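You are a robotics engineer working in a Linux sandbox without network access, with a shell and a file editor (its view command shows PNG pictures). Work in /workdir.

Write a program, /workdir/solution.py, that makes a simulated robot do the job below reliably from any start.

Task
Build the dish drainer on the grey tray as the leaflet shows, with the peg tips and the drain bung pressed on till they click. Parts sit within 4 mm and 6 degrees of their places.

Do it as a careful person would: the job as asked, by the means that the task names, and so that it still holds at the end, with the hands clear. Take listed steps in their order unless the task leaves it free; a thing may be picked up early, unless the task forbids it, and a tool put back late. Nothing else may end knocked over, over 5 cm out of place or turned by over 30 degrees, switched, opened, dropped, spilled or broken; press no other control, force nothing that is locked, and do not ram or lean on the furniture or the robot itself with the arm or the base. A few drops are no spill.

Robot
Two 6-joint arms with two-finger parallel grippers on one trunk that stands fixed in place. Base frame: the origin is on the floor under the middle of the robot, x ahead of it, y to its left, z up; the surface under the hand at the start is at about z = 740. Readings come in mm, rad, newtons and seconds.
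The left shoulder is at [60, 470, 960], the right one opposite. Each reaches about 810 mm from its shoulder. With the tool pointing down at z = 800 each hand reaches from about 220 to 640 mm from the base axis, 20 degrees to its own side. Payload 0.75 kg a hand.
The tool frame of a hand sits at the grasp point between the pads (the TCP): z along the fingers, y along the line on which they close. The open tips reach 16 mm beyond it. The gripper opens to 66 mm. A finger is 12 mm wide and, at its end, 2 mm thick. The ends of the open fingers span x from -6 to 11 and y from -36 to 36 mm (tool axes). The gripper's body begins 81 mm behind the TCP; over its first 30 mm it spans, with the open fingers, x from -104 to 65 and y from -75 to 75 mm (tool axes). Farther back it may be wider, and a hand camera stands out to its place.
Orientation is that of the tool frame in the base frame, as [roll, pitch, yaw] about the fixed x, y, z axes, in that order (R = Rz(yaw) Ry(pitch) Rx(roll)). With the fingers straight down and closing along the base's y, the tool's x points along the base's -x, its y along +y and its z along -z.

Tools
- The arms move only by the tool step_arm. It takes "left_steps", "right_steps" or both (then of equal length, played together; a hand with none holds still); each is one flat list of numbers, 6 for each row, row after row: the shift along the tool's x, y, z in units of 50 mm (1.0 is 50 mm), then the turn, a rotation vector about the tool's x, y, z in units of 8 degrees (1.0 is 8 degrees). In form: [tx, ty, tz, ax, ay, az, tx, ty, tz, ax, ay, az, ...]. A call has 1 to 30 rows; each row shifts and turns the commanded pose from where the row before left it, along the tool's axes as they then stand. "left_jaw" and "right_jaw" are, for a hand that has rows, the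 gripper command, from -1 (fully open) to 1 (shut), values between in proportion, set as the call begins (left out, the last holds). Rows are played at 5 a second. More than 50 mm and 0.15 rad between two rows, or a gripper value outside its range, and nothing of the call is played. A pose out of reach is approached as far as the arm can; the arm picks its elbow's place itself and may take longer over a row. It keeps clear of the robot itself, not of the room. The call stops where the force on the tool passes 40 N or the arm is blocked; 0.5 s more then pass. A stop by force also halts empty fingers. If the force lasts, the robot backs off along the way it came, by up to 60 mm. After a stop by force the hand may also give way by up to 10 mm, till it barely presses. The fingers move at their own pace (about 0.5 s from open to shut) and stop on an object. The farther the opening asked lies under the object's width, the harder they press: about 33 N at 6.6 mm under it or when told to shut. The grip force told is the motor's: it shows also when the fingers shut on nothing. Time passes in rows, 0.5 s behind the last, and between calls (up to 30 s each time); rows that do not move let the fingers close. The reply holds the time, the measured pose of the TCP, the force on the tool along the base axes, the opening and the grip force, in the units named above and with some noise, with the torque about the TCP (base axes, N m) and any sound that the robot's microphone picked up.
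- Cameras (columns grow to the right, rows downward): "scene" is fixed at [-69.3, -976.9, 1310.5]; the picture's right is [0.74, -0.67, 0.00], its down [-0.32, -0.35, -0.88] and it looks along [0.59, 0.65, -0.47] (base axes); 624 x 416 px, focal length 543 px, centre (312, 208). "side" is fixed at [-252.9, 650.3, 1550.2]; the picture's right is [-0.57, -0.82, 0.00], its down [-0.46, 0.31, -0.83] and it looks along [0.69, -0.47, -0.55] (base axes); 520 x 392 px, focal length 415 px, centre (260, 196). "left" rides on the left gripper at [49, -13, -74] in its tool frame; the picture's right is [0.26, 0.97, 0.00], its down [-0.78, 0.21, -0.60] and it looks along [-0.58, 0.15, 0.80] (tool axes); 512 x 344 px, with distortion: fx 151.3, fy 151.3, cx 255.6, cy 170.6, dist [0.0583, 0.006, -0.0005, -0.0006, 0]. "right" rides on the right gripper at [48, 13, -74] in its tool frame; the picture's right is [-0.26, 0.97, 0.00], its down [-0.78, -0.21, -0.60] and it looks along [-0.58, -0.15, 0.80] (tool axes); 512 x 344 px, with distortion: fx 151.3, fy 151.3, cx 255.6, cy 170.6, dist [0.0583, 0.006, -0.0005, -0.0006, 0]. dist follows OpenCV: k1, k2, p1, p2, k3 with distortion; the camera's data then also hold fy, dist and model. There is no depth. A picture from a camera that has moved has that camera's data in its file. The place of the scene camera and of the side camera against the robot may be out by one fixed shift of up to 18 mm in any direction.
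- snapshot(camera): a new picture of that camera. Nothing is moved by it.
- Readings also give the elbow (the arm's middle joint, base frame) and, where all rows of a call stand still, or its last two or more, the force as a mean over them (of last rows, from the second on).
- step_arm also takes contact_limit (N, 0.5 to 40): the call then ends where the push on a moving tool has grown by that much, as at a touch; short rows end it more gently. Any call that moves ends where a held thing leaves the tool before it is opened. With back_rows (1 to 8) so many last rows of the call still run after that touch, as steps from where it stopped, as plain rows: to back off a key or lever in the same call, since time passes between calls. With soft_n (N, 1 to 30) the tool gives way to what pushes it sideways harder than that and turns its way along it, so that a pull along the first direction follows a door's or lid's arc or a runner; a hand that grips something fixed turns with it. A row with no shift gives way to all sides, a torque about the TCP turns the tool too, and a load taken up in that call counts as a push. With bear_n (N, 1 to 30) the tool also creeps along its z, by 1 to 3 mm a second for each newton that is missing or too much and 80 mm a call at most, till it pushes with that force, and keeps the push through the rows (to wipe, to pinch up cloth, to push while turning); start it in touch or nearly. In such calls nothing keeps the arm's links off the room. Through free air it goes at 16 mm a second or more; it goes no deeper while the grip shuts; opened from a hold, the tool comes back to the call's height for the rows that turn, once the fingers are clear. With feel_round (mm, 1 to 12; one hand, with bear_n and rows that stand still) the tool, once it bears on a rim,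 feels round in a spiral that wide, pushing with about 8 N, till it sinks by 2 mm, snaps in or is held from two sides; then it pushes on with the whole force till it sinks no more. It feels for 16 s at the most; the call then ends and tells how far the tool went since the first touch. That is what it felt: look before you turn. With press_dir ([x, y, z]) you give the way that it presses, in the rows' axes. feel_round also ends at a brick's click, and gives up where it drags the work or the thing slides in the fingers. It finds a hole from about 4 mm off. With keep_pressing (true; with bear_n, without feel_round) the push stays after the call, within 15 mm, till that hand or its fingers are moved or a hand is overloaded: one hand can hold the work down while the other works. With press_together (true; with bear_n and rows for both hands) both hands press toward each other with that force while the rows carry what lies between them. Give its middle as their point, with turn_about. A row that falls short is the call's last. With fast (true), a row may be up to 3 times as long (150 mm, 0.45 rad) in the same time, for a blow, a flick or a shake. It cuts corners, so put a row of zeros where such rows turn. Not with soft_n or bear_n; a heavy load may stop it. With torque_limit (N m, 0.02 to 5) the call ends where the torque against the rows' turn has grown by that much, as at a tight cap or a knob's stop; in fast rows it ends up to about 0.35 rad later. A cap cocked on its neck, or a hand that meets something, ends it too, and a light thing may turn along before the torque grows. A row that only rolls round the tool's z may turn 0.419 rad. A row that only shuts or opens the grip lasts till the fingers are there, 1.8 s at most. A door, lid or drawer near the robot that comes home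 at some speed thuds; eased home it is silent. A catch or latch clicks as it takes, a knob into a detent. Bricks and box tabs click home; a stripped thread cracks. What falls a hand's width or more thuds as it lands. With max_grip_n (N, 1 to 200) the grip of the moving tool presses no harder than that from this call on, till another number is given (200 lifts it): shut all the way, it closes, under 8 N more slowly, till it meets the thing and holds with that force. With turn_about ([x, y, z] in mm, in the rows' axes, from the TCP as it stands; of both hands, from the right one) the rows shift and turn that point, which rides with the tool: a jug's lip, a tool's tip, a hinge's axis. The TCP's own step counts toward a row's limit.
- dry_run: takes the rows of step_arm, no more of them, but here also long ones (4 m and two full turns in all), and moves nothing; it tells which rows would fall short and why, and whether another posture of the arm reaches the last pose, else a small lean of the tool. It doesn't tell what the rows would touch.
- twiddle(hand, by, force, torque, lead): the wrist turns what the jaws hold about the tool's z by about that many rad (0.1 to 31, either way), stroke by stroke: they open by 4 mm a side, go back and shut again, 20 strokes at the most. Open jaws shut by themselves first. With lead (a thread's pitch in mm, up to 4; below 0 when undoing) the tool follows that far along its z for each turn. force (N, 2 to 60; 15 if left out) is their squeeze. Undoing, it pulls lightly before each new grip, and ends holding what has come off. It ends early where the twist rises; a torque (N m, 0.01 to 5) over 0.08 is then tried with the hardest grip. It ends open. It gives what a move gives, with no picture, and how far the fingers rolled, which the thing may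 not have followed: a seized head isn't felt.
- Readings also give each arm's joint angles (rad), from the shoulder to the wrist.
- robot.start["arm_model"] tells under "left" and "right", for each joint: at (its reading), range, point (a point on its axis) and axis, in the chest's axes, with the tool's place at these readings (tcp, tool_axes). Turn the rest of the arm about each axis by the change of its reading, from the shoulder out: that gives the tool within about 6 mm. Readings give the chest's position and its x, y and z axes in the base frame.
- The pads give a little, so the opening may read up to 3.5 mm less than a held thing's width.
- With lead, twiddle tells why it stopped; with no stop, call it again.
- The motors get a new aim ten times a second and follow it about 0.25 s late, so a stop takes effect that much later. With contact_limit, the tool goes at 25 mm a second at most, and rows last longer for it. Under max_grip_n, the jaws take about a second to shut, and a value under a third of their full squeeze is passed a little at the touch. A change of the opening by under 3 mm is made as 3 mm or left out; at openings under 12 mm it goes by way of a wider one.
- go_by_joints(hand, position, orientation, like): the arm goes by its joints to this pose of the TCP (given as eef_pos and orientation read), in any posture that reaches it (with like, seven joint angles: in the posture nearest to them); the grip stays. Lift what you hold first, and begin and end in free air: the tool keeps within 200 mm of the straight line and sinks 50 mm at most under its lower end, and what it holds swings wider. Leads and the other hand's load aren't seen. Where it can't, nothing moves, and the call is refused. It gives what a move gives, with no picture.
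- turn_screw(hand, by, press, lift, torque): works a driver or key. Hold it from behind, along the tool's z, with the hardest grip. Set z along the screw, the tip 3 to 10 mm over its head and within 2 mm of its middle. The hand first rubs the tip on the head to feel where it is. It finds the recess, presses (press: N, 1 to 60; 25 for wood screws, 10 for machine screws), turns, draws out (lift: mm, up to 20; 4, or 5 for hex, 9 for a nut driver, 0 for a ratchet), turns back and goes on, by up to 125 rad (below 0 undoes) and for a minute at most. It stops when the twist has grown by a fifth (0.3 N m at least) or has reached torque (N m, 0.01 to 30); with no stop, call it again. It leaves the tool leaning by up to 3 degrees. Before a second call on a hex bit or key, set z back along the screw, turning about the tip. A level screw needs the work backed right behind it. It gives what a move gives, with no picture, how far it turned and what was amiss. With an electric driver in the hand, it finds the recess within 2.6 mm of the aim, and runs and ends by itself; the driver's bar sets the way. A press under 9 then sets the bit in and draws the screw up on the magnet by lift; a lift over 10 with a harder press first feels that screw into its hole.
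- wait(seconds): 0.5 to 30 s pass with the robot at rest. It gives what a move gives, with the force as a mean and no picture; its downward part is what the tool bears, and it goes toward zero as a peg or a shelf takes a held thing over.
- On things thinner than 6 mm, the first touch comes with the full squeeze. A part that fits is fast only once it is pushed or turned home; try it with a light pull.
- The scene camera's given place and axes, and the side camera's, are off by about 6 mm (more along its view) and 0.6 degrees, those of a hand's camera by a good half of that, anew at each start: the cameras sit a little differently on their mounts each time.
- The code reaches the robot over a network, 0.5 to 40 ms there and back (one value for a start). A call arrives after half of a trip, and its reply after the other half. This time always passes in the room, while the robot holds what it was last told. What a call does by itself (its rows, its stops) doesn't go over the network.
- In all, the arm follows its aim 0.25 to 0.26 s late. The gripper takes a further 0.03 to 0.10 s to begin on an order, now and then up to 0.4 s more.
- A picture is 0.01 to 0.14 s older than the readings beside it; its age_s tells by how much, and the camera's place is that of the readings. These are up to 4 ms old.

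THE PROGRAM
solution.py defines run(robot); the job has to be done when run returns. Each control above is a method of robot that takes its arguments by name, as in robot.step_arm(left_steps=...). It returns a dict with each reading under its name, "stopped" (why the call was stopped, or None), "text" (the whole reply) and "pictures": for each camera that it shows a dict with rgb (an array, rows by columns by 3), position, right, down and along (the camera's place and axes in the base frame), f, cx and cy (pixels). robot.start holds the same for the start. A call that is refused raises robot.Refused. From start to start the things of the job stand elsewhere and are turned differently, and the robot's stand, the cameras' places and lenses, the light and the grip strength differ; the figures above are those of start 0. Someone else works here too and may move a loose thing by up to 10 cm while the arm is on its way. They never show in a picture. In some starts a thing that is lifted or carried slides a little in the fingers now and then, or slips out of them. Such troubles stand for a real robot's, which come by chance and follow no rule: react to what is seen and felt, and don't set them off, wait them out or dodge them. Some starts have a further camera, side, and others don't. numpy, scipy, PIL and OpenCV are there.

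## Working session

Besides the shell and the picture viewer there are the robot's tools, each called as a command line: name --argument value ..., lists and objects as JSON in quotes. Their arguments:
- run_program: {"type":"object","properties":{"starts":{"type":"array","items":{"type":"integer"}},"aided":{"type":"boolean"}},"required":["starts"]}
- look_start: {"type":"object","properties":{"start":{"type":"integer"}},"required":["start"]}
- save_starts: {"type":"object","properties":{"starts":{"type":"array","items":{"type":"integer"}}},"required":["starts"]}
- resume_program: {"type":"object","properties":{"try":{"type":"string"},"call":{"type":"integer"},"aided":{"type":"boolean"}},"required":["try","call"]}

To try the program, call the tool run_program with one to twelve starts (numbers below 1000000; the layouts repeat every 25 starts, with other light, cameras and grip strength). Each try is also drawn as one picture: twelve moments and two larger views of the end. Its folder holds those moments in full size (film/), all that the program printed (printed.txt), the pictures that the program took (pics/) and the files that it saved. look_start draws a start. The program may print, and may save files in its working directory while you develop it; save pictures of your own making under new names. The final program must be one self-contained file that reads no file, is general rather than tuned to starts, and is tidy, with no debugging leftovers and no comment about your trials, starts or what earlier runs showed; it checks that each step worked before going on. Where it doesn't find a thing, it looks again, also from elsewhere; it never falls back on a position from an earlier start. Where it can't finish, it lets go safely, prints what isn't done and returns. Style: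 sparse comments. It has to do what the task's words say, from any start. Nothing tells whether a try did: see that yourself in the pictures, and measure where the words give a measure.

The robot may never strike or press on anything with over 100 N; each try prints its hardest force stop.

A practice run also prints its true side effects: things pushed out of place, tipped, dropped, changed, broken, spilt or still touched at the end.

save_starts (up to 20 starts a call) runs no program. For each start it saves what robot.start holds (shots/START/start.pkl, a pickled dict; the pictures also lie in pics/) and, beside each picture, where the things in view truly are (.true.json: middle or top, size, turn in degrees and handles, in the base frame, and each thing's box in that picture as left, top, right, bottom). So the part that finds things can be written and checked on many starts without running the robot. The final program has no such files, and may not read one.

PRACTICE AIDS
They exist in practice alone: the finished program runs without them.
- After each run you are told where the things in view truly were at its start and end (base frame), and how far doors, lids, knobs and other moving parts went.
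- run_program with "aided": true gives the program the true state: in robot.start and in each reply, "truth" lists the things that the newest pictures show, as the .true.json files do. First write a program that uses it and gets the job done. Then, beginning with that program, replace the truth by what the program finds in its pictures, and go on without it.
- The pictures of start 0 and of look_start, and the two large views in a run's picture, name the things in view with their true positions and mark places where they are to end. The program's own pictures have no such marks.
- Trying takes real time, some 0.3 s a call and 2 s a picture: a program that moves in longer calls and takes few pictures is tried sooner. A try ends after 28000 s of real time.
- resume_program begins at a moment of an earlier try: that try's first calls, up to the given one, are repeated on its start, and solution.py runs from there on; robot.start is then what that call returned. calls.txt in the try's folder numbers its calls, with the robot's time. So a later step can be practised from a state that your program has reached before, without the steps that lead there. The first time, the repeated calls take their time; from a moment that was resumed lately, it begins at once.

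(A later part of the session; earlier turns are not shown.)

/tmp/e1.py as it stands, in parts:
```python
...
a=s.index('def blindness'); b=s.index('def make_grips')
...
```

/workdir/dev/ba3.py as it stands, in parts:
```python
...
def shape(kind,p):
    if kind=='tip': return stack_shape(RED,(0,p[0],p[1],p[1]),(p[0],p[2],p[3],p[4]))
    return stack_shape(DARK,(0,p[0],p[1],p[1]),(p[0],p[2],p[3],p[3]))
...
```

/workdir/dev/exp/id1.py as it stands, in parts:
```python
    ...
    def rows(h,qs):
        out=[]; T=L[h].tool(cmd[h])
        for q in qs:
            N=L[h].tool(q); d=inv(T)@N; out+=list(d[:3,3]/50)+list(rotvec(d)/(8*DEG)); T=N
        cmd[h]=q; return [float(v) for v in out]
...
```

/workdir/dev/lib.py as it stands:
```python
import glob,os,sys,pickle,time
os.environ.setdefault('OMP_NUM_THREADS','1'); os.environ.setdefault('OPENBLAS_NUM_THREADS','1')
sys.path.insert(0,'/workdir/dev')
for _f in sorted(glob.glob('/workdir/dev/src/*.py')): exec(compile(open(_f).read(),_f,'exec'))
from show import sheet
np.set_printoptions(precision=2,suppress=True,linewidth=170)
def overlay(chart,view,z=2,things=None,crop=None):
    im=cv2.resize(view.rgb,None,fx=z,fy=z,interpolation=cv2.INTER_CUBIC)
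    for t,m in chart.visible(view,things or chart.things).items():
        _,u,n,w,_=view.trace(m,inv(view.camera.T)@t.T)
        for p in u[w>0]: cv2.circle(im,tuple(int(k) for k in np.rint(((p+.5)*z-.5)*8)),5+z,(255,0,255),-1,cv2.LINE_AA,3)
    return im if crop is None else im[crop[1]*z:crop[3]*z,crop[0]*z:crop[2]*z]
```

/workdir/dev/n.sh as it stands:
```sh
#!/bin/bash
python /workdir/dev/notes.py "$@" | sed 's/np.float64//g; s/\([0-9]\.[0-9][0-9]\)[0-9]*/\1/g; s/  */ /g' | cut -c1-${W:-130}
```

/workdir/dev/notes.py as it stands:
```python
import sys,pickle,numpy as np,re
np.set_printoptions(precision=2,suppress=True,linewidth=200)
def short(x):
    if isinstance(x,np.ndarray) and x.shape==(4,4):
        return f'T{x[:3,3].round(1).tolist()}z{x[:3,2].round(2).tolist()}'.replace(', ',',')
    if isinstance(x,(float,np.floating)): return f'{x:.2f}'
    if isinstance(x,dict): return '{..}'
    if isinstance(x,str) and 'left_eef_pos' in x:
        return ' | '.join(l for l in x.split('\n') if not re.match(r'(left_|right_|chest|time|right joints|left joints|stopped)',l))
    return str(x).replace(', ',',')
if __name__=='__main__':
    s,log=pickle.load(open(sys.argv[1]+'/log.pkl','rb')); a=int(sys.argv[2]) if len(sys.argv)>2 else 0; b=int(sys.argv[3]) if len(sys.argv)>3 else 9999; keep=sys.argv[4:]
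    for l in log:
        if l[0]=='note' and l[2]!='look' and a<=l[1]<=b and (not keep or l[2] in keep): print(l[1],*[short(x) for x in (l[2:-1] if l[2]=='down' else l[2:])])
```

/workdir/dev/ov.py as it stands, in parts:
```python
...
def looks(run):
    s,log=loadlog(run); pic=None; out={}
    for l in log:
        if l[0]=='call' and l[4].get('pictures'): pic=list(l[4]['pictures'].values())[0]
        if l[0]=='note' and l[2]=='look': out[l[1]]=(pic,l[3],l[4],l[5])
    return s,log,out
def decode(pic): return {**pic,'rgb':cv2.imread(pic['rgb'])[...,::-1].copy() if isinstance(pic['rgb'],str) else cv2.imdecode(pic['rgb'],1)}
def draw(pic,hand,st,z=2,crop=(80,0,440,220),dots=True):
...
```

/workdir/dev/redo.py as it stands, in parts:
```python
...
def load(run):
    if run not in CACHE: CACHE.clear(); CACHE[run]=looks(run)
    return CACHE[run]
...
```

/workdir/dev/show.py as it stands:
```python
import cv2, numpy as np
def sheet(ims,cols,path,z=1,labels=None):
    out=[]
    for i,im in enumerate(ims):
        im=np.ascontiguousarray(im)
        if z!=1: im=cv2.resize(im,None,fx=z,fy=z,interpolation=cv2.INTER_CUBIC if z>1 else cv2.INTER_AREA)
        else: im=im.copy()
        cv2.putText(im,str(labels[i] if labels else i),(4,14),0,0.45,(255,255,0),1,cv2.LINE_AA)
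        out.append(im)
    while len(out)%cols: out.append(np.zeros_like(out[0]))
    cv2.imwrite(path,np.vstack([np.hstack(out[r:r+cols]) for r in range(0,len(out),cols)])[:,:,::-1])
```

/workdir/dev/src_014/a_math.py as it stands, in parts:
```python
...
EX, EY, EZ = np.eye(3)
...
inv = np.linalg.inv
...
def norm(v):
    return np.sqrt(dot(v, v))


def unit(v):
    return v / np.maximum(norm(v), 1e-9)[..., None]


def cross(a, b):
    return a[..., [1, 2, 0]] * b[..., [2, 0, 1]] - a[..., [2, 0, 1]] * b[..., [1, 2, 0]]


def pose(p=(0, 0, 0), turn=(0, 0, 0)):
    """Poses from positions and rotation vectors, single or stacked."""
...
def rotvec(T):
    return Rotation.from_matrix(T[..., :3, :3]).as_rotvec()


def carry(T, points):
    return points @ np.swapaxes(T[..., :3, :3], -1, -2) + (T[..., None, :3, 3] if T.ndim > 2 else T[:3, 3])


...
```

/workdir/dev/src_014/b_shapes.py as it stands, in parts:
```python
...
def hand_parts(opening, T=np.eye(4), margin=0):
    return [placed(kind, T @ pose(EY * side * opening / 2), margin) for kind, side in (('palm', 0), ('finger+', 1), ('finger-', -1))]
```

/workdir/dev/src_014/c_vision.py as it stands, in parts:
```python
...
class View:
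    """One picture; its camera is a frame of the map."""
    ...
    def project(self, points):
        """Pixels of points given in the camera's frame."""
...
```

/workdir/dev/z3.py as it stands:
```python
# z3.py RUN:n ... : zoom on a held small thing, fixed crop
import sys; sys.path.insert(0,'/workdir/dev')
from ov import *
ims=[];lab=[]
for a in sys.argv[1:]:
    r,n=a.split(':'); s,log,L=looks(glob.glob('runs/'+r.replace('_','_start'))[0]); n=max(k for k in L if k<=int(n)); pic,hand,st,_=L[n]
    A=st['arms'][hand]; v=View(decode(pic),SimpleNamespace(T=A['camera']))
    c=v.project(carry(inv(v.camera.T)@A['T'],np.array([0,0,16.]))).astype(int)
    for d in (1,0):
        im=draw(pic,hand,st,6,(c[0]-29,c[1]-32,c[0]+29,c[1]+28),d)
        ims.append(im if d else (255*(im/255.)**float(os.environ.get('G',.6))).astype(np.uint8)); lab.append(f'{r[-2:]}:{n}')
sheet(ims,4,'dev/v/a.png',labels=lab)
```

View /workdir/dev/v/a.png

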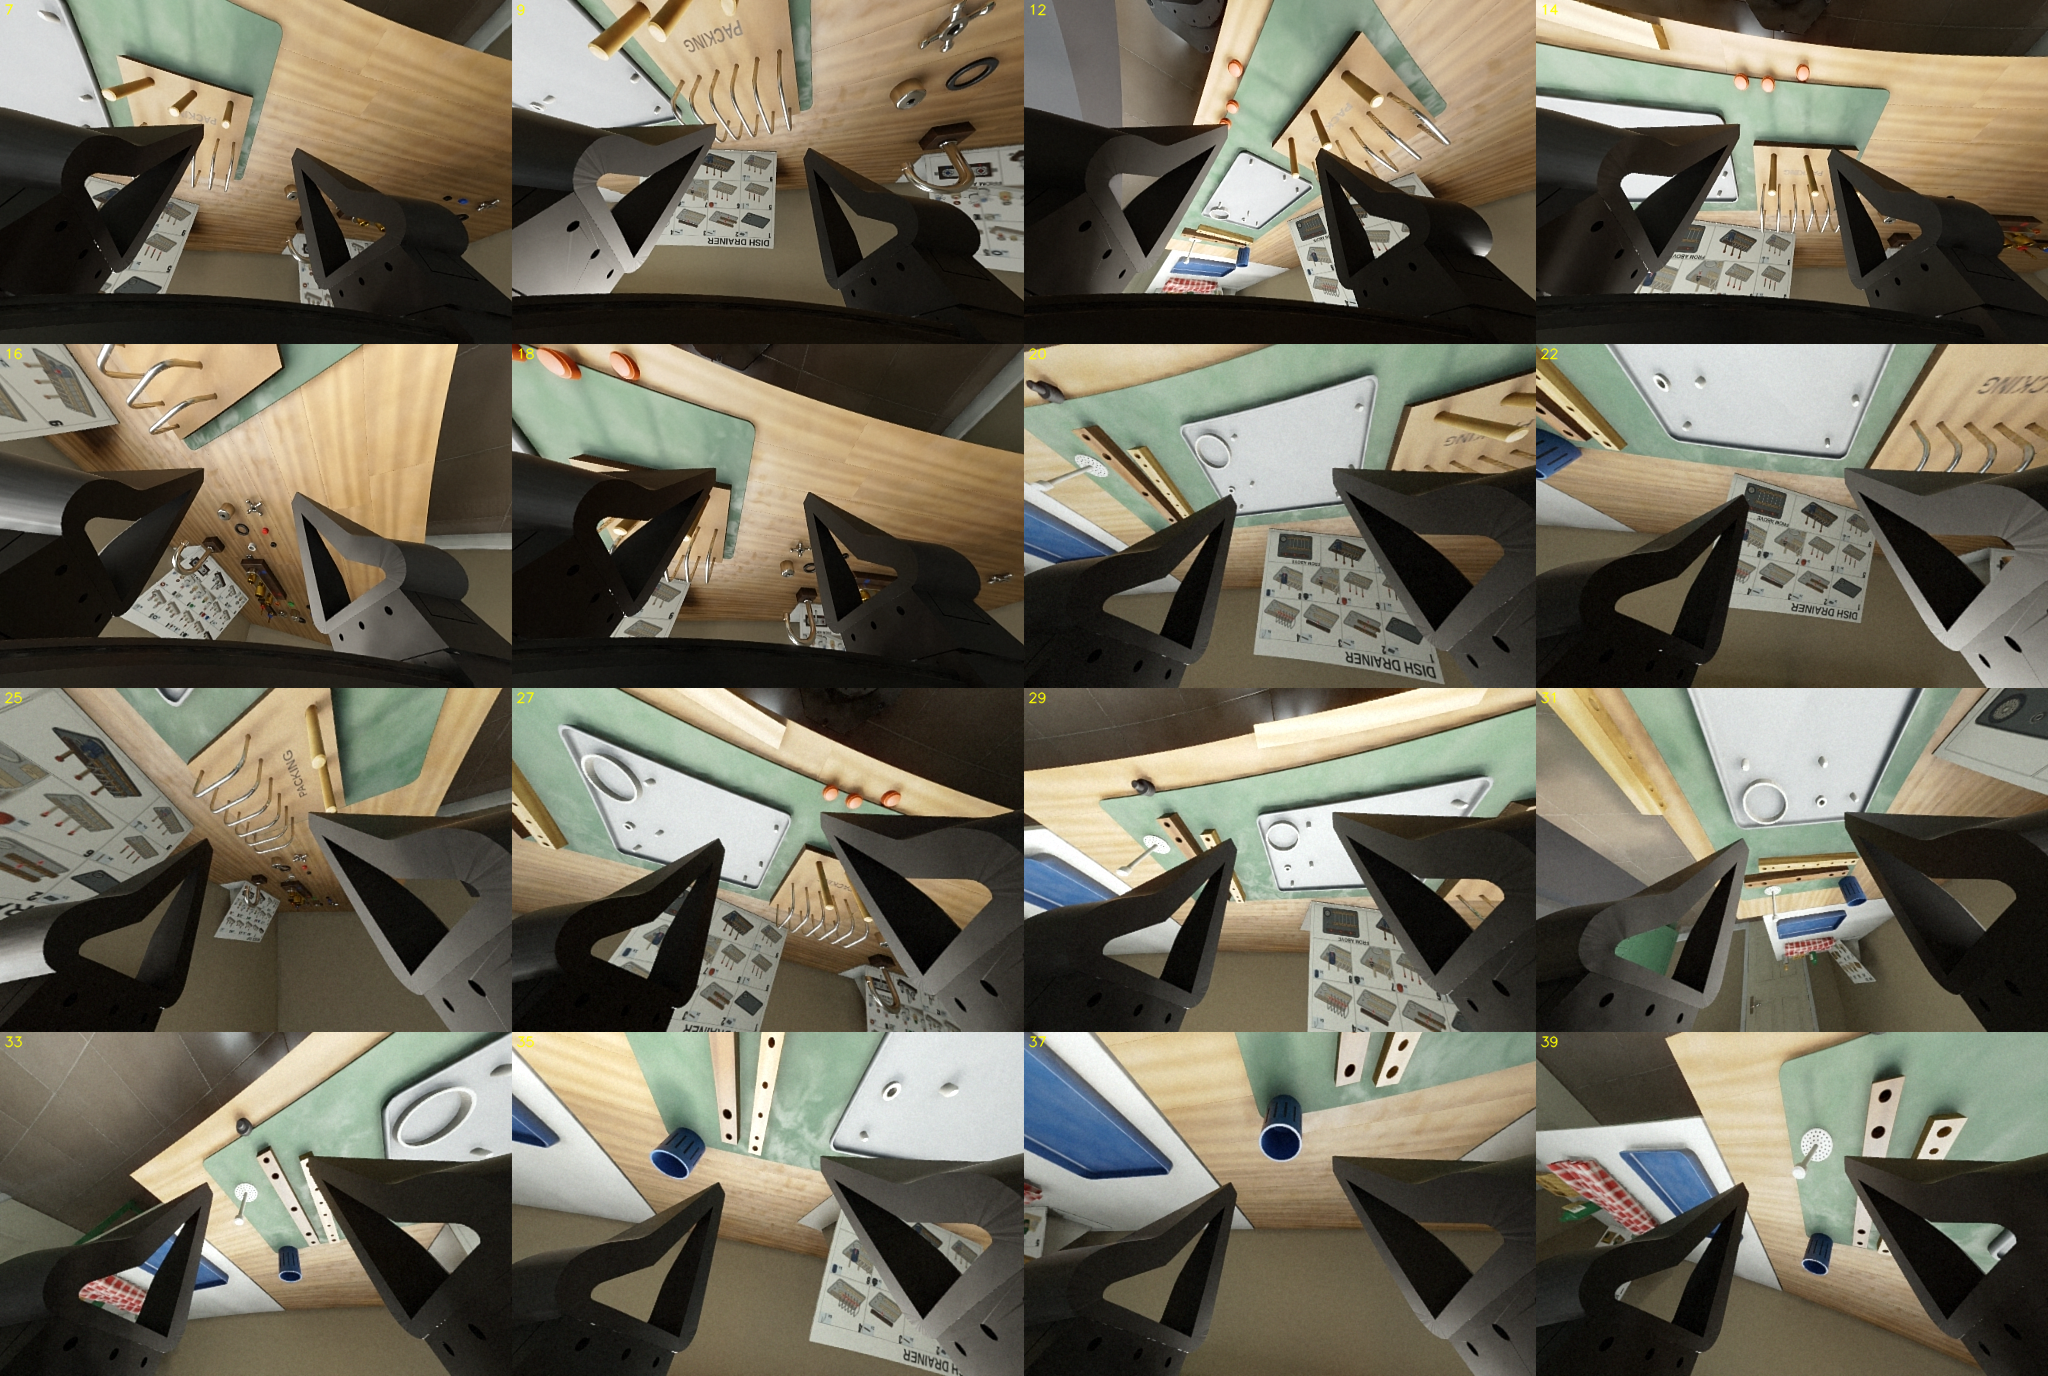

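```bash
cd /workdir; python - <<'E'
import sys; sys.path.insert(0,'/workdir/dev')
from ov import *
ims=[];lab=[]
for run,ns,p in (('014_start110',(136,138,41,33),(310,-598,757)),('013_start85',None,(310,-598,757)),('013_start92',None,(300,-651,757)),('014_start123',None,(332,-565,757)),('014_start103',None,(271,-684,752)),('014_start108',None,(280,-436,752))):
    s,log,L=looks('runs/'+run)
    if ns is None:
        first=next(l[1] for l in log if l[0]=='note' and l[2]=='surveyed'); ns=[k for k in L if k<=first][-2:]
    for n in ns:
        if n not in L: continue
        pic,hand,st,_=L[n]; v=View(decode(pic),SimpleNamespace(T=st['arms'][hand]['camera']))
        c=np.clip(v.project(carry(inv(v.camera.T),np.array(p,float))),36,(476,308)).astype(int)
        im=draw(pic,hand,st,5,(c[0]-36,c[1]-36,c[0]+36,c[1]+36),0); ims.append((255*(im/255.)**.7).astype(np.uint8)); lab.append(f'{run[9:]}:{n}')
sheet(ims,4,'dev/v/a.png',labels=lab)
E
```

```text
(no output)
```

View /workdir/dev/v/a.png

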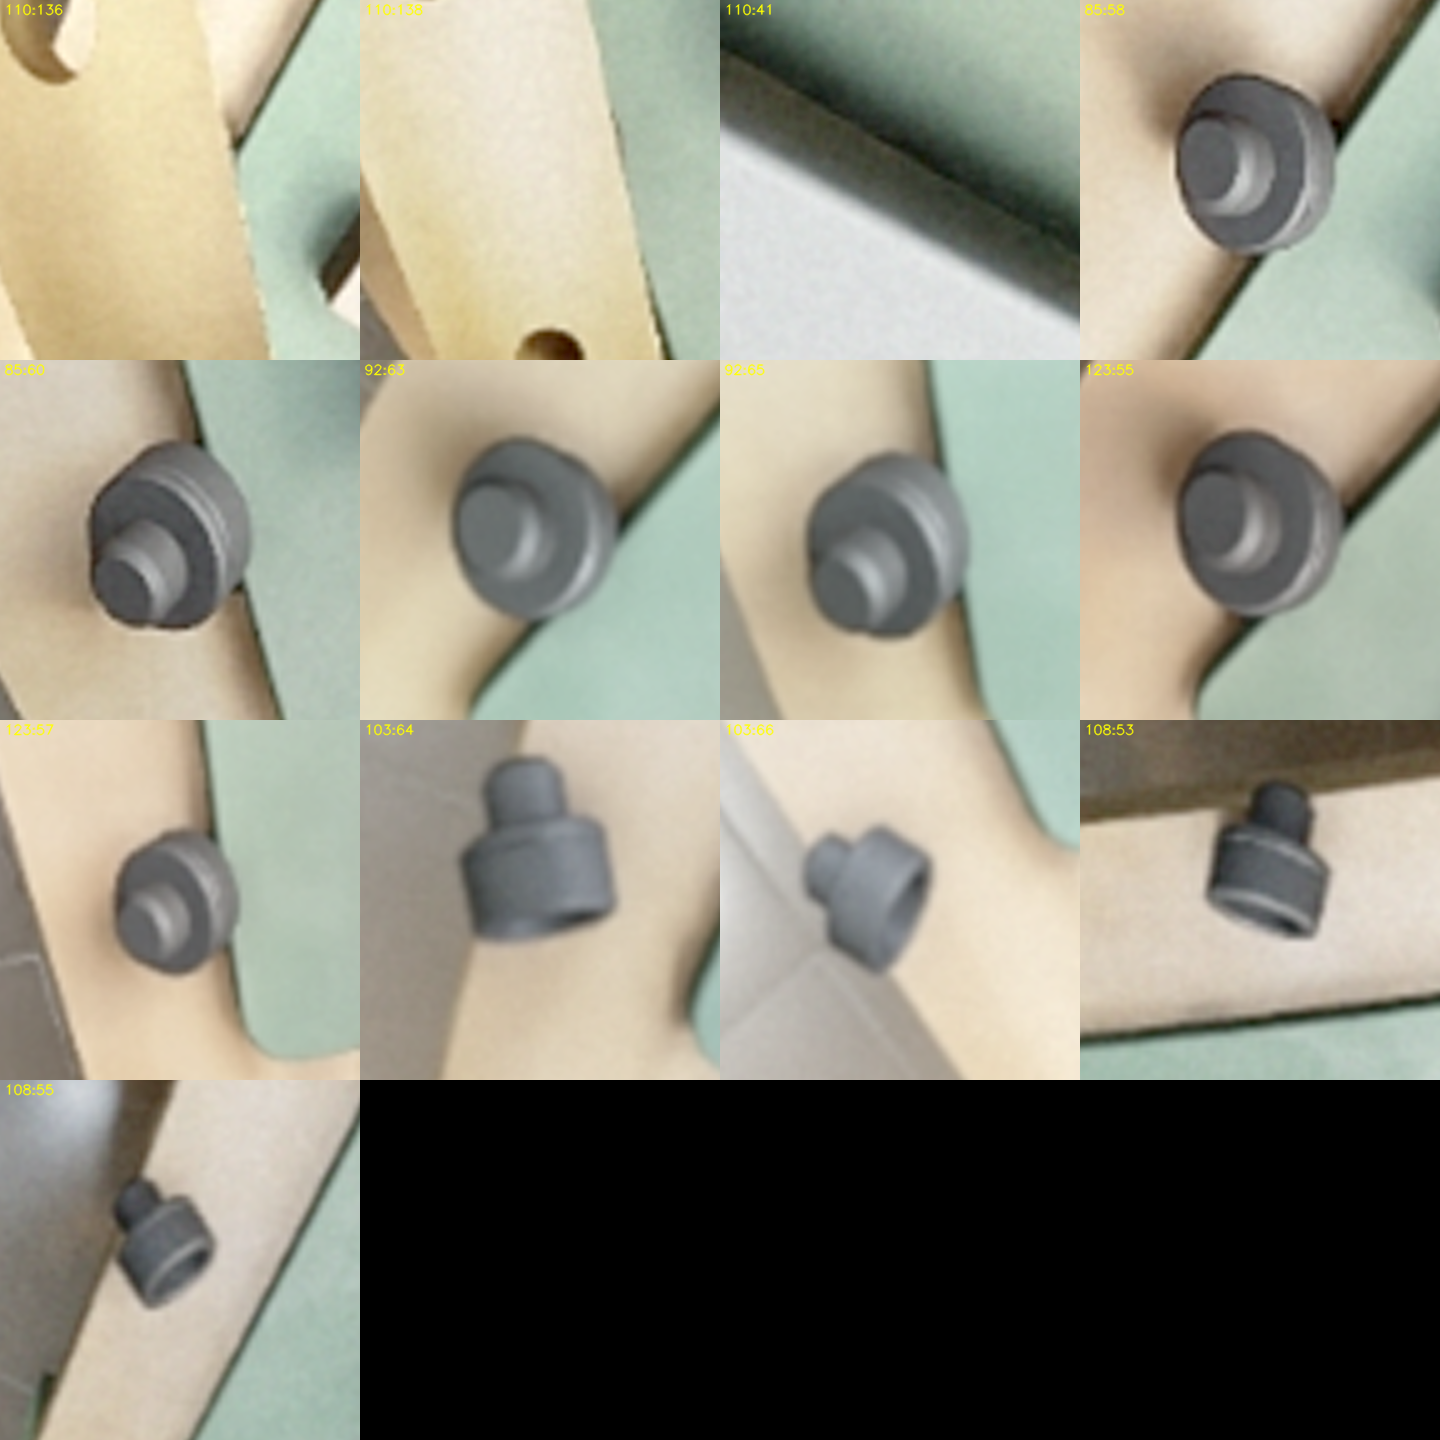

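```bash
cd /workdir; W=170 dev/n.sh runs/014_start106 975 1110 plan near down push stuck setback released | cut -c1-150; W=170 dev/n.sh runs/014_start112 55 135 plan setback released find
```

```text
998 near [0. 0.] [-0.14 0.14 10.69] 0.99
999 down 5.80 [-0.61 -0.13 5.98] [1. 0.2 4.8]
1000 down 2.80 [-0.48 -0.14 5.89] [-1.9 -2.3 9.9]
1001 push 6 [-0.98 0.48 5.27] [-0.2 0.4 9.6] 11.50 
1002 push 10 [-1.68 0.49 4.37] [ 0.6 2.4 14.6] 11.50 
1003 push 14 [-1.39 -0.41 1.55] [-0.3 0. 14.9] 11.50 
1004 push 18 [-1.2 -0.41 1.05] [-0.9 0.3 22.5] 11.50 
1005 push 22 [-1.11 -0.01 0.75] [-2.6 -0.6 26. ] 11.50 
1006 push 26 [-1.02 -0.11 0.55] [-2.3 -1.2 26.8] 11.50 
1008 stuck [ 0.81 -0.91 1.69] [-0.16 0.07 0.99] 0.98
1009 setback the bung did not click
1013 plan bung {..}
1022 near [0. 0.] [-0.61 0.98 2.98] 0.75
1023 down -0.50 [-1.41 0.24 -1.35] [0.1 0.7 3.1]
1026 plan bung {..}
1049 near [0. 0.] [ 0.36 0.17 10.55] 0.98
1050 down 5.80 [0.41 0.44 5.65] [0.1 0.7 3.7]
1051 down 2.80 [0.51 0.59 5.45] [ 0. -0.8 12.1]
1052 push 6 [0.41 0.8 5.24] [ 1.3 2.3 15.5] 11.50 
1053 push 10 [0.09 1.01 4.95] [ 2.1 3.8 21. ] 11.50 
1054 push 14 [-0.11 0.91 4.95] [ 1.2 0.8 19. ] 11.50 
1055 push 18 [-0.43 0.81 4.54] [ 3.5 7.2 27.2] 11.50 
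1056 push 22 [-0.96 -1. 1.14] [ 4. 6.5 18. ] 11.80 
1057 push 26 [-0.67 -1.29 -0.16] [ 2.9 2.7 21.1] 11.50 
1059 stuck [ 1.16 -1.27 -0.12] [-0.13 0.05 0.99] 0.91
1060 setback the bung did not click
1064 plan bung {..}
1073 near [0. 0.] [ 0.28 -0.28 1.95] 0.90
1074 down -0.50 [-0.25 -0.54 -0.15] [1.3 0.8 3.8]
1077 plan bung {..}
1100 near [0. 0.] [ 0.24 0.07 10.67] 1.00
1101 down 5.80 [ 0.06 -0.96 5.85] [-0.2 -0.6 4.9]
1102 down 2.80 [ 0.2 -0.86 4.56] [-0.1 -1.6 8.4]
1103 down -0.50 [ 0.3 -0.73 3.76] [-2.1 -3. 12.4]
1104 push 6 [ 0.18 -0.72 3.45] [-0.4 -1. 12.8] 11.50 
1105 push 10 [ 0.27 -0.51 2.35] [ 1.3 1.1 14.4] 11.50 
1106 push 14 [ 0.26 -0.62 1.85] [ 1.4 0.1 17.2] 11.50 
1107 push 18 [ 0.25 -1.11 -1.36] [ 1.9 1.5 17.3] 11.50 heard: snap
57 find bung 24 1.00 T[344.8,-654.2,755.3]z[0.05,-0.01,1.0] 2
57 plan hoop rail {..}
70 setback the hoop rail slipped out
78 find hoop rail 19 1.15 T[412.3,-512.5,752.7]z[0.0,0.0,1.0] 3
78 plan hoop rail {..}
91 setback the hoop rail slipped out
99 find hoop rail 20 1.05 T[434.4,-228.2,757.5]z[-0.0,0.0,1.0] 3
99 plan hoop rail {..}
131 released hoop rail [-0.54 0.14 0.06] 1.03 129.32 False
131 plan peg rail {..}
```

```bash
cd /workdir; python dev/z3.py 014_106:990 014_106:1006 014_106:1040 014_106:1057 014_106:1090 014_103:804
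```

```text
(no output)
```

View /workdir/dev/v/a.png

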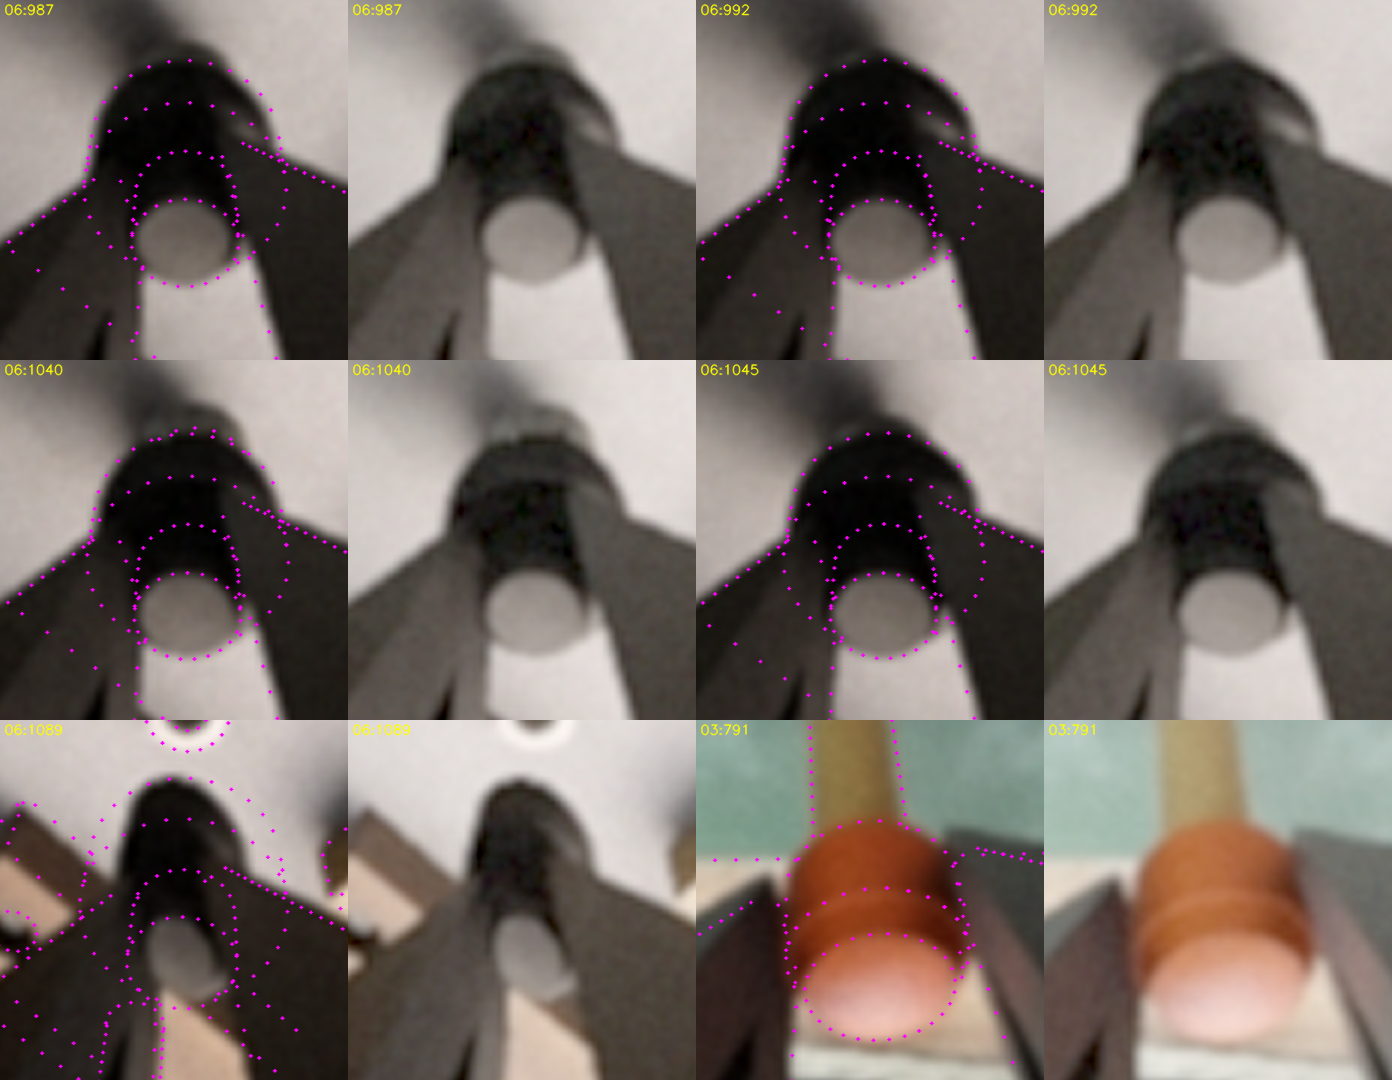

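```bash
cd /workdir; cat > dev/h20.py <<'E'
# caps: stop heights of the last try, push heights, outcome
import sys; sys.path.insert(0,'/workdir/dev')
from lib import *
kind=sys.argv[1]
for run in sys.argv[2:]:
    if not os.path.exists(run+'/log.pkl'): continue
    s,log=pickle.load(open(run+'/log.pkl','rb')); cur=None
    for l in log:
        if l[0]!='note': continue
        if l[2]=='look': st=l[4]
        if l[2]=='plan': cur=l[3]==kind and 'stop' not in l[4]; arm=l[4]['arm']; tries=[]; P=[]
        if not cur: continue
        if l[2]=='near': tries.append([l[3]]); A=st['arms'][arm]; Tt=st['things'][A['held']][1] if A['held'] is not None else None
        if l[2]=='down' and tries: tries[-1].append(l[4])
        if l[2]=='push': P.append((l[4][2],'snap' in l[-1]))
        if l[2] in('released','setback'):
            if tries and Tt is not None:
                ray=unit(Tt[:3,3]-A['camera'][:3,3]); el=np.degrees(np.arcsin(-ray[2])); lean=np.degrees(np.arccos(-A['T'][2,2]))
                print(run[5:8],run[14:],l[1],arm[0],f'el{el:.0f} lean{lean:.0f}',[round(float(t[-1][2]),1) for t in tries if len(t)>1],'|',*[f"{z:.1f}{'*'*c}" for z,c in P],l[3][-9:] if l[2]=='setback' else '')
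            cur=None
E
python dev/h20.py bung runs/01[1-4]_*; echo; python dev/h20.py tip runs/01[34]_*
```

```text
012 67 1272 r el62 lean1 [6.4, 2.5] | 2.1 0.8 -2.5* 
013 79 816 r el70 lean47 [5.7] | 5.1 3.1 -0.6* 
013 85 782 r el87 lean28 [8.6, 6.7, 8.1, 9.2, 5.9, 8.4, 9.1, 6.4] | not go in
013 85 844 r el74 lean13 [6.2, 5.5] | 5.1 4.4 3.2 -0.2* 
013 92 728 r el78 lean16 [6.6, 5.8] | 5.1 3.6 -0.3* 
013 96 815 r el73 lean10 [6.5, 6.5, 7.0, 3.3] | 
013 98 889 r el76 lean14 [9.4, 5.9, 8.1, 9.6, 9.6, 11.0, 11.4, 11.5] | not go in
013 98 992 r el74 lean11 [8.5, 7.5, 8.1, 8.9, 8.7, 8.9, 9.2, 9.2] | not go in
013 98 1096 r el78 lean16 [6.6, 6.8, 10.3, 11.7, 11.7, 12.6, 12.3, 11.8] | not go in
013 98 1202 r el76 lean13 [8.0, 7.1, 7.6, 9.0, 8.3, 11.0, 11.2, 11.6] | not go in
014 103 919 r el71 lean47 [5.2] | 4.2 3.5 2.2 1.3 -1.8* 
014 106 1009 r el60 lean2 [5.9] | 5.3 4.4 1.5 1.1 0.7 0.5 not click
014 106 1060 r el60 lean1 [5.4] | 5.2 4.9 4.9 4.5 1.1 -0.2 not click
014 106 1111 r el61 lean1 [3.8] | 3.5 2.3 1.9 -1.4* 
014 112 659 r el63 lean0 [5.7] | 4.9 4.0 3.5 0.5* 
014 123 995 r el66 lean3 [6.8] | 4.7 3.1 0.5* 

013 76 951 r el47 lean16 [10.9, 2.5] | 1.0 0.2 0.1 -0.7 -1.0 -0.6 -0.7 -1.2 -1.7 -5.7 
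013 76 1030 r el39 lean25 [10.5, 9.9, 10.3, 9.8, 10.1, 9.5, 9.7, 9.8] | not go in
013 76 1115 l el10 lean56 [13.3, 13.0, 13.5, 13.0, 13.1, 13.4, 13.2, 13.5] | not go in
013 76 1167 r el50 lean15 [8.6] | 4.9 3.1 -1.6* 
013 79 628 r el51 lean16 [6.4] | 3.5 -0.1 -2.7* 
013 79 676 r el51 lean15 [10.4, 7.2] | 3.5 1.0 -2.0* 
013 79 756 r el73 lean44 [8.6] | 4.6 2.7 -1.4* 
013 85 629 r el50 lean14 [10.2, 6.8] | 3.2 1.7 -2.5* 
013 85 665 r el60 lean1 [8.5] | 4.0 2.3 -2.2* 
013 85 700 r el61 lean1 [7.1] | 3.2 2.4 -2.1* 
013 92 593 r el48 lean14 [9.2, 8.7] | 7.6 6.3 3.7 0.4 -3.7 -2.0 -3.2 -7.7* 
013 92 654 r el61 lean1 [8.6] | 5.0 3.4 -1.1* 
013 92 691 r el64 lean58 [7.3] | 3.2 -1.5* 
013 93 628 l el23 lean44 [9.6, 9.5, 12.4, 10.7, 12.5, 12.3, 12.6, 9.9] | not go in
013 93 699 l el-10 lean76 [11.8, 11.8, 9.5, 11.0] | eld badly
013 93 777 r el37 lean29 [3.0] | 1.5 1.1 -0.0 -1.5 -6.4 -0.3 -1.0 -3.9 -9.9 0.1 -1.6 -3.2 -10.2 
013 93 825 r el59 lean58 [6.1] | 2.4 -2.3* 
013 93 855 r el62 lean2 [8.5] | 5.1 3.5 -0.8* 
013 96 612 r el83 lean28 [8.8] | 4.0 2.6 -1.5* 
013 96 694 r el74 lean45 [9.3, 9.1, 9.2, 9.1, 9.2, 9.6, 8.7] | 3.6 -1.1* 
013 96 750 r el83 lean30 [6.5] | 2.3 -2.4* 
013 98 730 r el63 lean1 [8.3] | 5.6 3.8 -1.4* 
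013 98 761 r el50 lean15 [6.5] | 3.3 1.9 -2.3* 
013 98 794 r el83 lean30 [2.6] | 0.5 -3.8* 
014 103 730 r el77 lean16 [11.3, 8.5] | 4.5 3.7 -1.0* 
014 103 768 r el64 lean0 [6.5] | 3.9 2.1 -2.4* 
014 103 808 r el51 lean13 [9.8] | 9.4 8.1 5.9 1.9 1.4 0.9 not click
014 103 860 r el64 lean1 [6.6] | 3.9 2.4 -2.3* 
014 106 893 r el49 lean14 [7.2] | 3.9 -0.6* 
014 106 937 r el35 lean29 [11.5, 9.1] | 5.2 3.3 -1.2* 
014 106 971 r el81 lean30 [6.5] | 4.0 2.0 -2.3* 
014 108 934 r el35 lean29 [10.5, 9.2] | 4.7 2.9 -1.7* 
014 108 966 r el35 lean30 [8.3] | 4.0 1.7 -2.6* 
014 110 1076 r el52 lean13 [12.0, 12.4, 8.2] | 6.9 5.7 1.1* 
014 110 1108 r el64 lean1 [5.1] | 4.3 -0.5* 
014 110 1143 r el64 lean1 [5.6] | 4.4 3.2 -1.2* 
014 112 557 r el63 lean1 [6.3] | 3.8 -1.0* 
014 112 590 r el49 lean14 [7.2] | 4.2 2.6 -2.1* 
014 112 626 r el85 lean31 [6.9] | 4.2 2.6 -1.8* 
014 118 712 l el-8 lean73 [10.6, 11.5, 11.5, 13.7, 11.3, 10.4, 10.5, 13.2] | not go in
014 121 870 r el35 lean30 [11.2, 9.2] | 5.1 3.3 -1.3* 
014 121 949 r el21 lean44 [11.5, 10.4, 11.5, 13.2, 13.0, 13.5, 13.6, 13.6] | not go in
014 121 1033 r el34 lean30 [11.3, 9.2] | 5.3 3.4 -1.4* 
014 121 1114 r el19 lean45 [11.2, 11.3, 13.4, 11.5, 13.6, 10.3, 11.4, 13.3] | not go in
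014 121 1210 r el19 lean45 [11.3, 11.3, 11.3, 13.1, 13.6, 13.7, 10.1, 13.7] | not go in
014 123 865 r el62 lean1 [7.0] | 3.7 2.9 -1.8* 
014 123 905 r el48 lean14 [11.4, 8.7] | 4.9 3.1 -1.4* 
014 123 939 r el49 lean13 [8.3] | 5.2 3.2 -1.6* 
```

```bash
cd /workdir; cat > dev/h21.py <<'E'
# tips: estimated lean of the peg (top shift along / across the sight) and tip in hand, at the first hover
import sys; sys.path.insert(0,'/workdir/dev')
from lib import *
R=[]
for run in sys.argv[1:]:
    if not os.path.exists(run+'/log.pkl'): continue
    s,log=pickle.load(open(run+'/log.pkl','rb')); cur=None
    for l in log:
        if l[0]!='note': continue
        if l[2]=='look': st=l[4]
        if l[2]=='plan': cur=l[3]=='tip' and 'stop' not in l[4]; arm=l[4]['arm']; g=l[4]['grip']; tries=[]; rows=[]
        if not cur: continue
        if l[2]=='near':
            A=st['arms'][arm]
            if A['held'] is None: continue
            Tt=st['things'][A['held']][1]; ray=unit(Tt[:3,3]-A['camera'][:3,3]); h=unit(ray*[1,1,0]); c=np.cross(EZ,h)
            P=min((t[1] for t in st['things'] if t[0]=='peg'),key=lambda P:norm(P[:2,3]-Tt[:2,3])); tray=[t[1] for t in st['things'] if t[0]=='tray'][0]
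            top=inv(tray)@P@pose(EZ*117); hole=np.array([85*round(top[0,3]/85),80,0]); d=tray[:3,:3]@(top[:3,3]-hole)
            loc=inv(A['T'])@Tt; ideal=inv(g['T']); e=A['T'][:3,:3]@(carry(loc,EZ*8)-carry(ideal,EZ*8))
            rows.append((np.degrees(np.arcsin(-ray[2])),d@h,d@c,d[2],e@ray,e@np.cross(ray,c),np.degrees(rotvec(loc@inv(ideal))[1]))); tries.append(99)
        if l[2]=='down' and tries: tries[-1]=l[4][2]
        if l[2] in('released','setback'):
            if rows: R.append((rows[0][0],f"{run[5:8]} {run[14:]:>3} el{rows[0][0]:3.0f} stop {tries[0]:4.1f} peg along {rows[0][1]:4.1f} across {rows[0][2]:4.1f} z {rows[0][3]:5.1f} | hand ray {rows[0][4]:4.1f} perp {rows[0][5]:4.1f} piv {rows[0][6]:3.0f}"+(f" || {tries[1]:4.1f} along {rows[1][1]:4.1f} across {rows[1][2]:4.1f} ray {rows[1][4]:4.1f} perp {rows[1][5]:4.1f}" if len(rows)>1 else '')))
            cur=None
for r in sorted(R): print(r[1])
E
python dev/h21.py runs/014_*
```

```text
014 118 el -9 stop 10.6 peg along  0.6 across  0.3 z 121.7 | hand ray -0.2 perp  0.6 piv  -1 || 11.5 along  0.5 across  0.0 ray -0.4 perp  0.6
014 121 el 19 stop 11.3 peg along -1.2 across -0.6 z 121.6 | hand ray  0.6 perp -0.3 piv  -1 || 11.3 along -1.1 across -0.7 ray  0.7 perp -0.3
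014 121 el 20 stop 11.2 peg along -0.7 across -0.7 z 121.6 | hand ray  2.1 perp  0.5 piv  -0 || 11.3 along -1.0 across -0.6 ray  2.1 perp  0.5
014 121 el 21 stop 11.5 peg along -0.0 across  0.7 z 121.5 | hand ray -0.6 perp -0.6 piv  -1 || 10.4 along  0.3 across  0.6 ray -0.6 perp -0.6
014 121 el 34 stop 11.3 peg along -0.4 across  0.5 z 121.6 | hand ray  2.1 perp  1.1 piv  -0 ||  9.2 along  1.7 across  0.5 ray  2.0 perp  1.1
014 121 el 35 stop 11.2 peg along  0.1 across  0.2 z 121.6 | hand ray  1.0 perp -0.3 piv   0 ||  9.2 along  2.0 across  0.5 ray  1.0 perp -0.4
014 108 el 35 stop 10.5 peg along  0.9 across -0.4 z 121.2 | hand ray  2.6 perp  0.3 piv  -1 ||  9.2 along  1.8 across -0.2 ray  2.6 perp  0.3
014 108 el 35 stop  8.3 peg along  0.4 across -0.0 z 121.4 | hand ray  2.0 perp -1.4 piv   0
014 106 el 35 stop 11.5 peg along  0.1 across -0.0 z 121.3 | hand ray  0.4 perp -2.0 piv  -1 ||  9.1 along  1.7 across -0.3 ray  0.2 perp -2.0
014 123 el 48 stop 11.4 peg along -1.4 across -1.7 z 121.8 | hand ray  2.2 perp  1.4 piv  -1 ||  8.7 along -1.4 across -0.7 ray  2.1 perp  1.4
014 123 el 49 stop  8.3 peg along -0.8 across -0.5 z 121.6 | hand ray  2.9 perp  1.3 piv  -2
014 106 el 49 stop  7.2 peg along -0.3 across -0.4 z 121.1 | hand ray  0.9 perp -1.2 piv  -1
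014 112 el 49 stop  7.2 peg along -0.6 across  1.0 z 121.5 | hand ray -0.0 perp  0.0 piv  -1
014 110 el 50 stop 12.0 peg along  0.5 across -1.2 z 121.4 | hand ray  2.7 perp  1.3 piv  -2 || 12.4 along  0.7 across -0.3 ray  2.7 perp  1.3
014 103 el 51 stop  9.8 peg along -0.8 across -0.1 z 121.5 | hand ray  2.6 perp  0.3 piv  -1
014 123 el 62 stop  7.0 peg along  0.3 across  0.4 z 121.7 | hand ray  2.4 perp  0.4 piv  -1
014 112 el 63 stop  6.3 peg along -1.3 across  0.3 z 121.6 | hand ray -1.1 perp -0.7 piv  -0
014 103 el 64 stop  6.5 peg along -0.3 across  0.3 z 121.5 | hand ray  1.2 perp  0.4 piv  -1
014 110 el 64 stop  5.1 peg along -0.0 across -0.4 z 121.5 | hand ray  0.3 perp  0.1 piv  -0
014 103 el 64 stop  6.6 peg along  0.5 across  0.3 z 121.5 | hand ray  0.3 perp  0.6 piv  -1
014 110 el 64 stop  5.6 peg along  1.1 across -1.2 z 121.7 | hand ray  0.2 perp -0.0 piv  -1
014 103 el 77 stop 11.3 peg along  0.7 across  0.3 z 121.4 | hand ray  0.8 perp  0.5 piv  -0 ||  8.5 along  0.5 across  0.2 ray  0.8 perp  0.5
014 106 el 81 stop  6.5 peg along -1.5 across -0.4 z 121.5 | hand ray  4.3 perp  0.6 piv   0
014 112 el 85 stop  6.9 peg along -1.4 across -0.3 z 121.5 | hand ray -0.2 perp  0.0 piv  -1
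```

```bash
cd /workdir; cat > dev/t21.py <<'E'
# other hand's finger hulls drawn in hand-over pictures
import sys; sys.path.insert(0,'/workdir/dev')
from ov import *
ims=[];lab=[]
for a in sys.argv[1:]:
    r,n=a.split(':'); s,log,L=looks(glob.glob('runs/'+r.replace('_','_start'))[0]); n=max(k for k in L if k<=int(n)); pic,hand,st,_=L[n]
    v=View(decode(pic),SimpleNamespace(T=st['arms'][hand]['camera'])); O=st['arms']['left' if hand=='right' else 'right']; z=5
    c=np.clip(v.project(carry(inv(v.camera.T)@O['T'],np.array([0,0,-5.]))),(60,45),(452,299)).astype(int)
    im=cv2.resize(v.rgb,None,fx=z,fy=z,interpolation=cv2.INTER_CUBIC); im=(255*(im/255.)**.7).astype(np.uint8)
    for p in hand_parts(O['width'],O['T'])[1:]:
        C=p.shape.corners[0]; u=v.project(carry(inv(v.camera.T)@p.T,((C[:,None]+C)/2).reshape(-1,3)))
        cv2.polylines(im,[cv2.convexHull(np.rint((u+.5)*z-.5).astype(np.int32))],True,(255,0,255),1,cv2.LINE_AA)
    ims.append(im[(c[1]-45)*z:(c[1]+45)*z,(c[0]-60)*z:(c[0]+60)*z]); lab.append(f'{r}:{n}')
sheet(ims,3,'dev/v/a.png',labels=lab)
E
python - <<'E'
import sys; sys.path.insert(0,'/workdir/dev')
from ov import *
for r in (123,112,106):
    s,log,L=looks(f'runs/014_start{r}'); out=[]
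    for n,(pic,hand,st,u) in L.items():
        O=st['arms']['left' if hand=='right' else 'right']; p=carry(inv(st['arms'][hand]['camera']),O['T'][:3,3])
        if O['held'] is not None and norm(p)<190: out.append((n,round(norm(p)),round(abs(unit(st['arms'][hand]['camera'][:3,3]-O['T'][:3,3])@O['T'][:3,1]),2)))
    print(r,[(n,d,float(y)) for n,d,y in out if y>.55])
E
```

```text
123 [(175, 127, 0.96), (177, 124, 0.96), (179, 93, 0.96), (224, 124, 0.97), (226, 92, 0.97), (407, 122, 0.79), (409, 121, 0.78), (411, 88, 0.75)]
112 []
106 [(385, 137, 0.99), (387, 107, 0.99), (509, 134, 0.99), (511, 136, 0.99), (513, 105, 0.99)]
```

```bash
cd /workdir; python dev/t21.py 014_123:179 014_123:226 014_123:411 014_106:387 014_106:513 014_106:509
```

```text
(no output)
```

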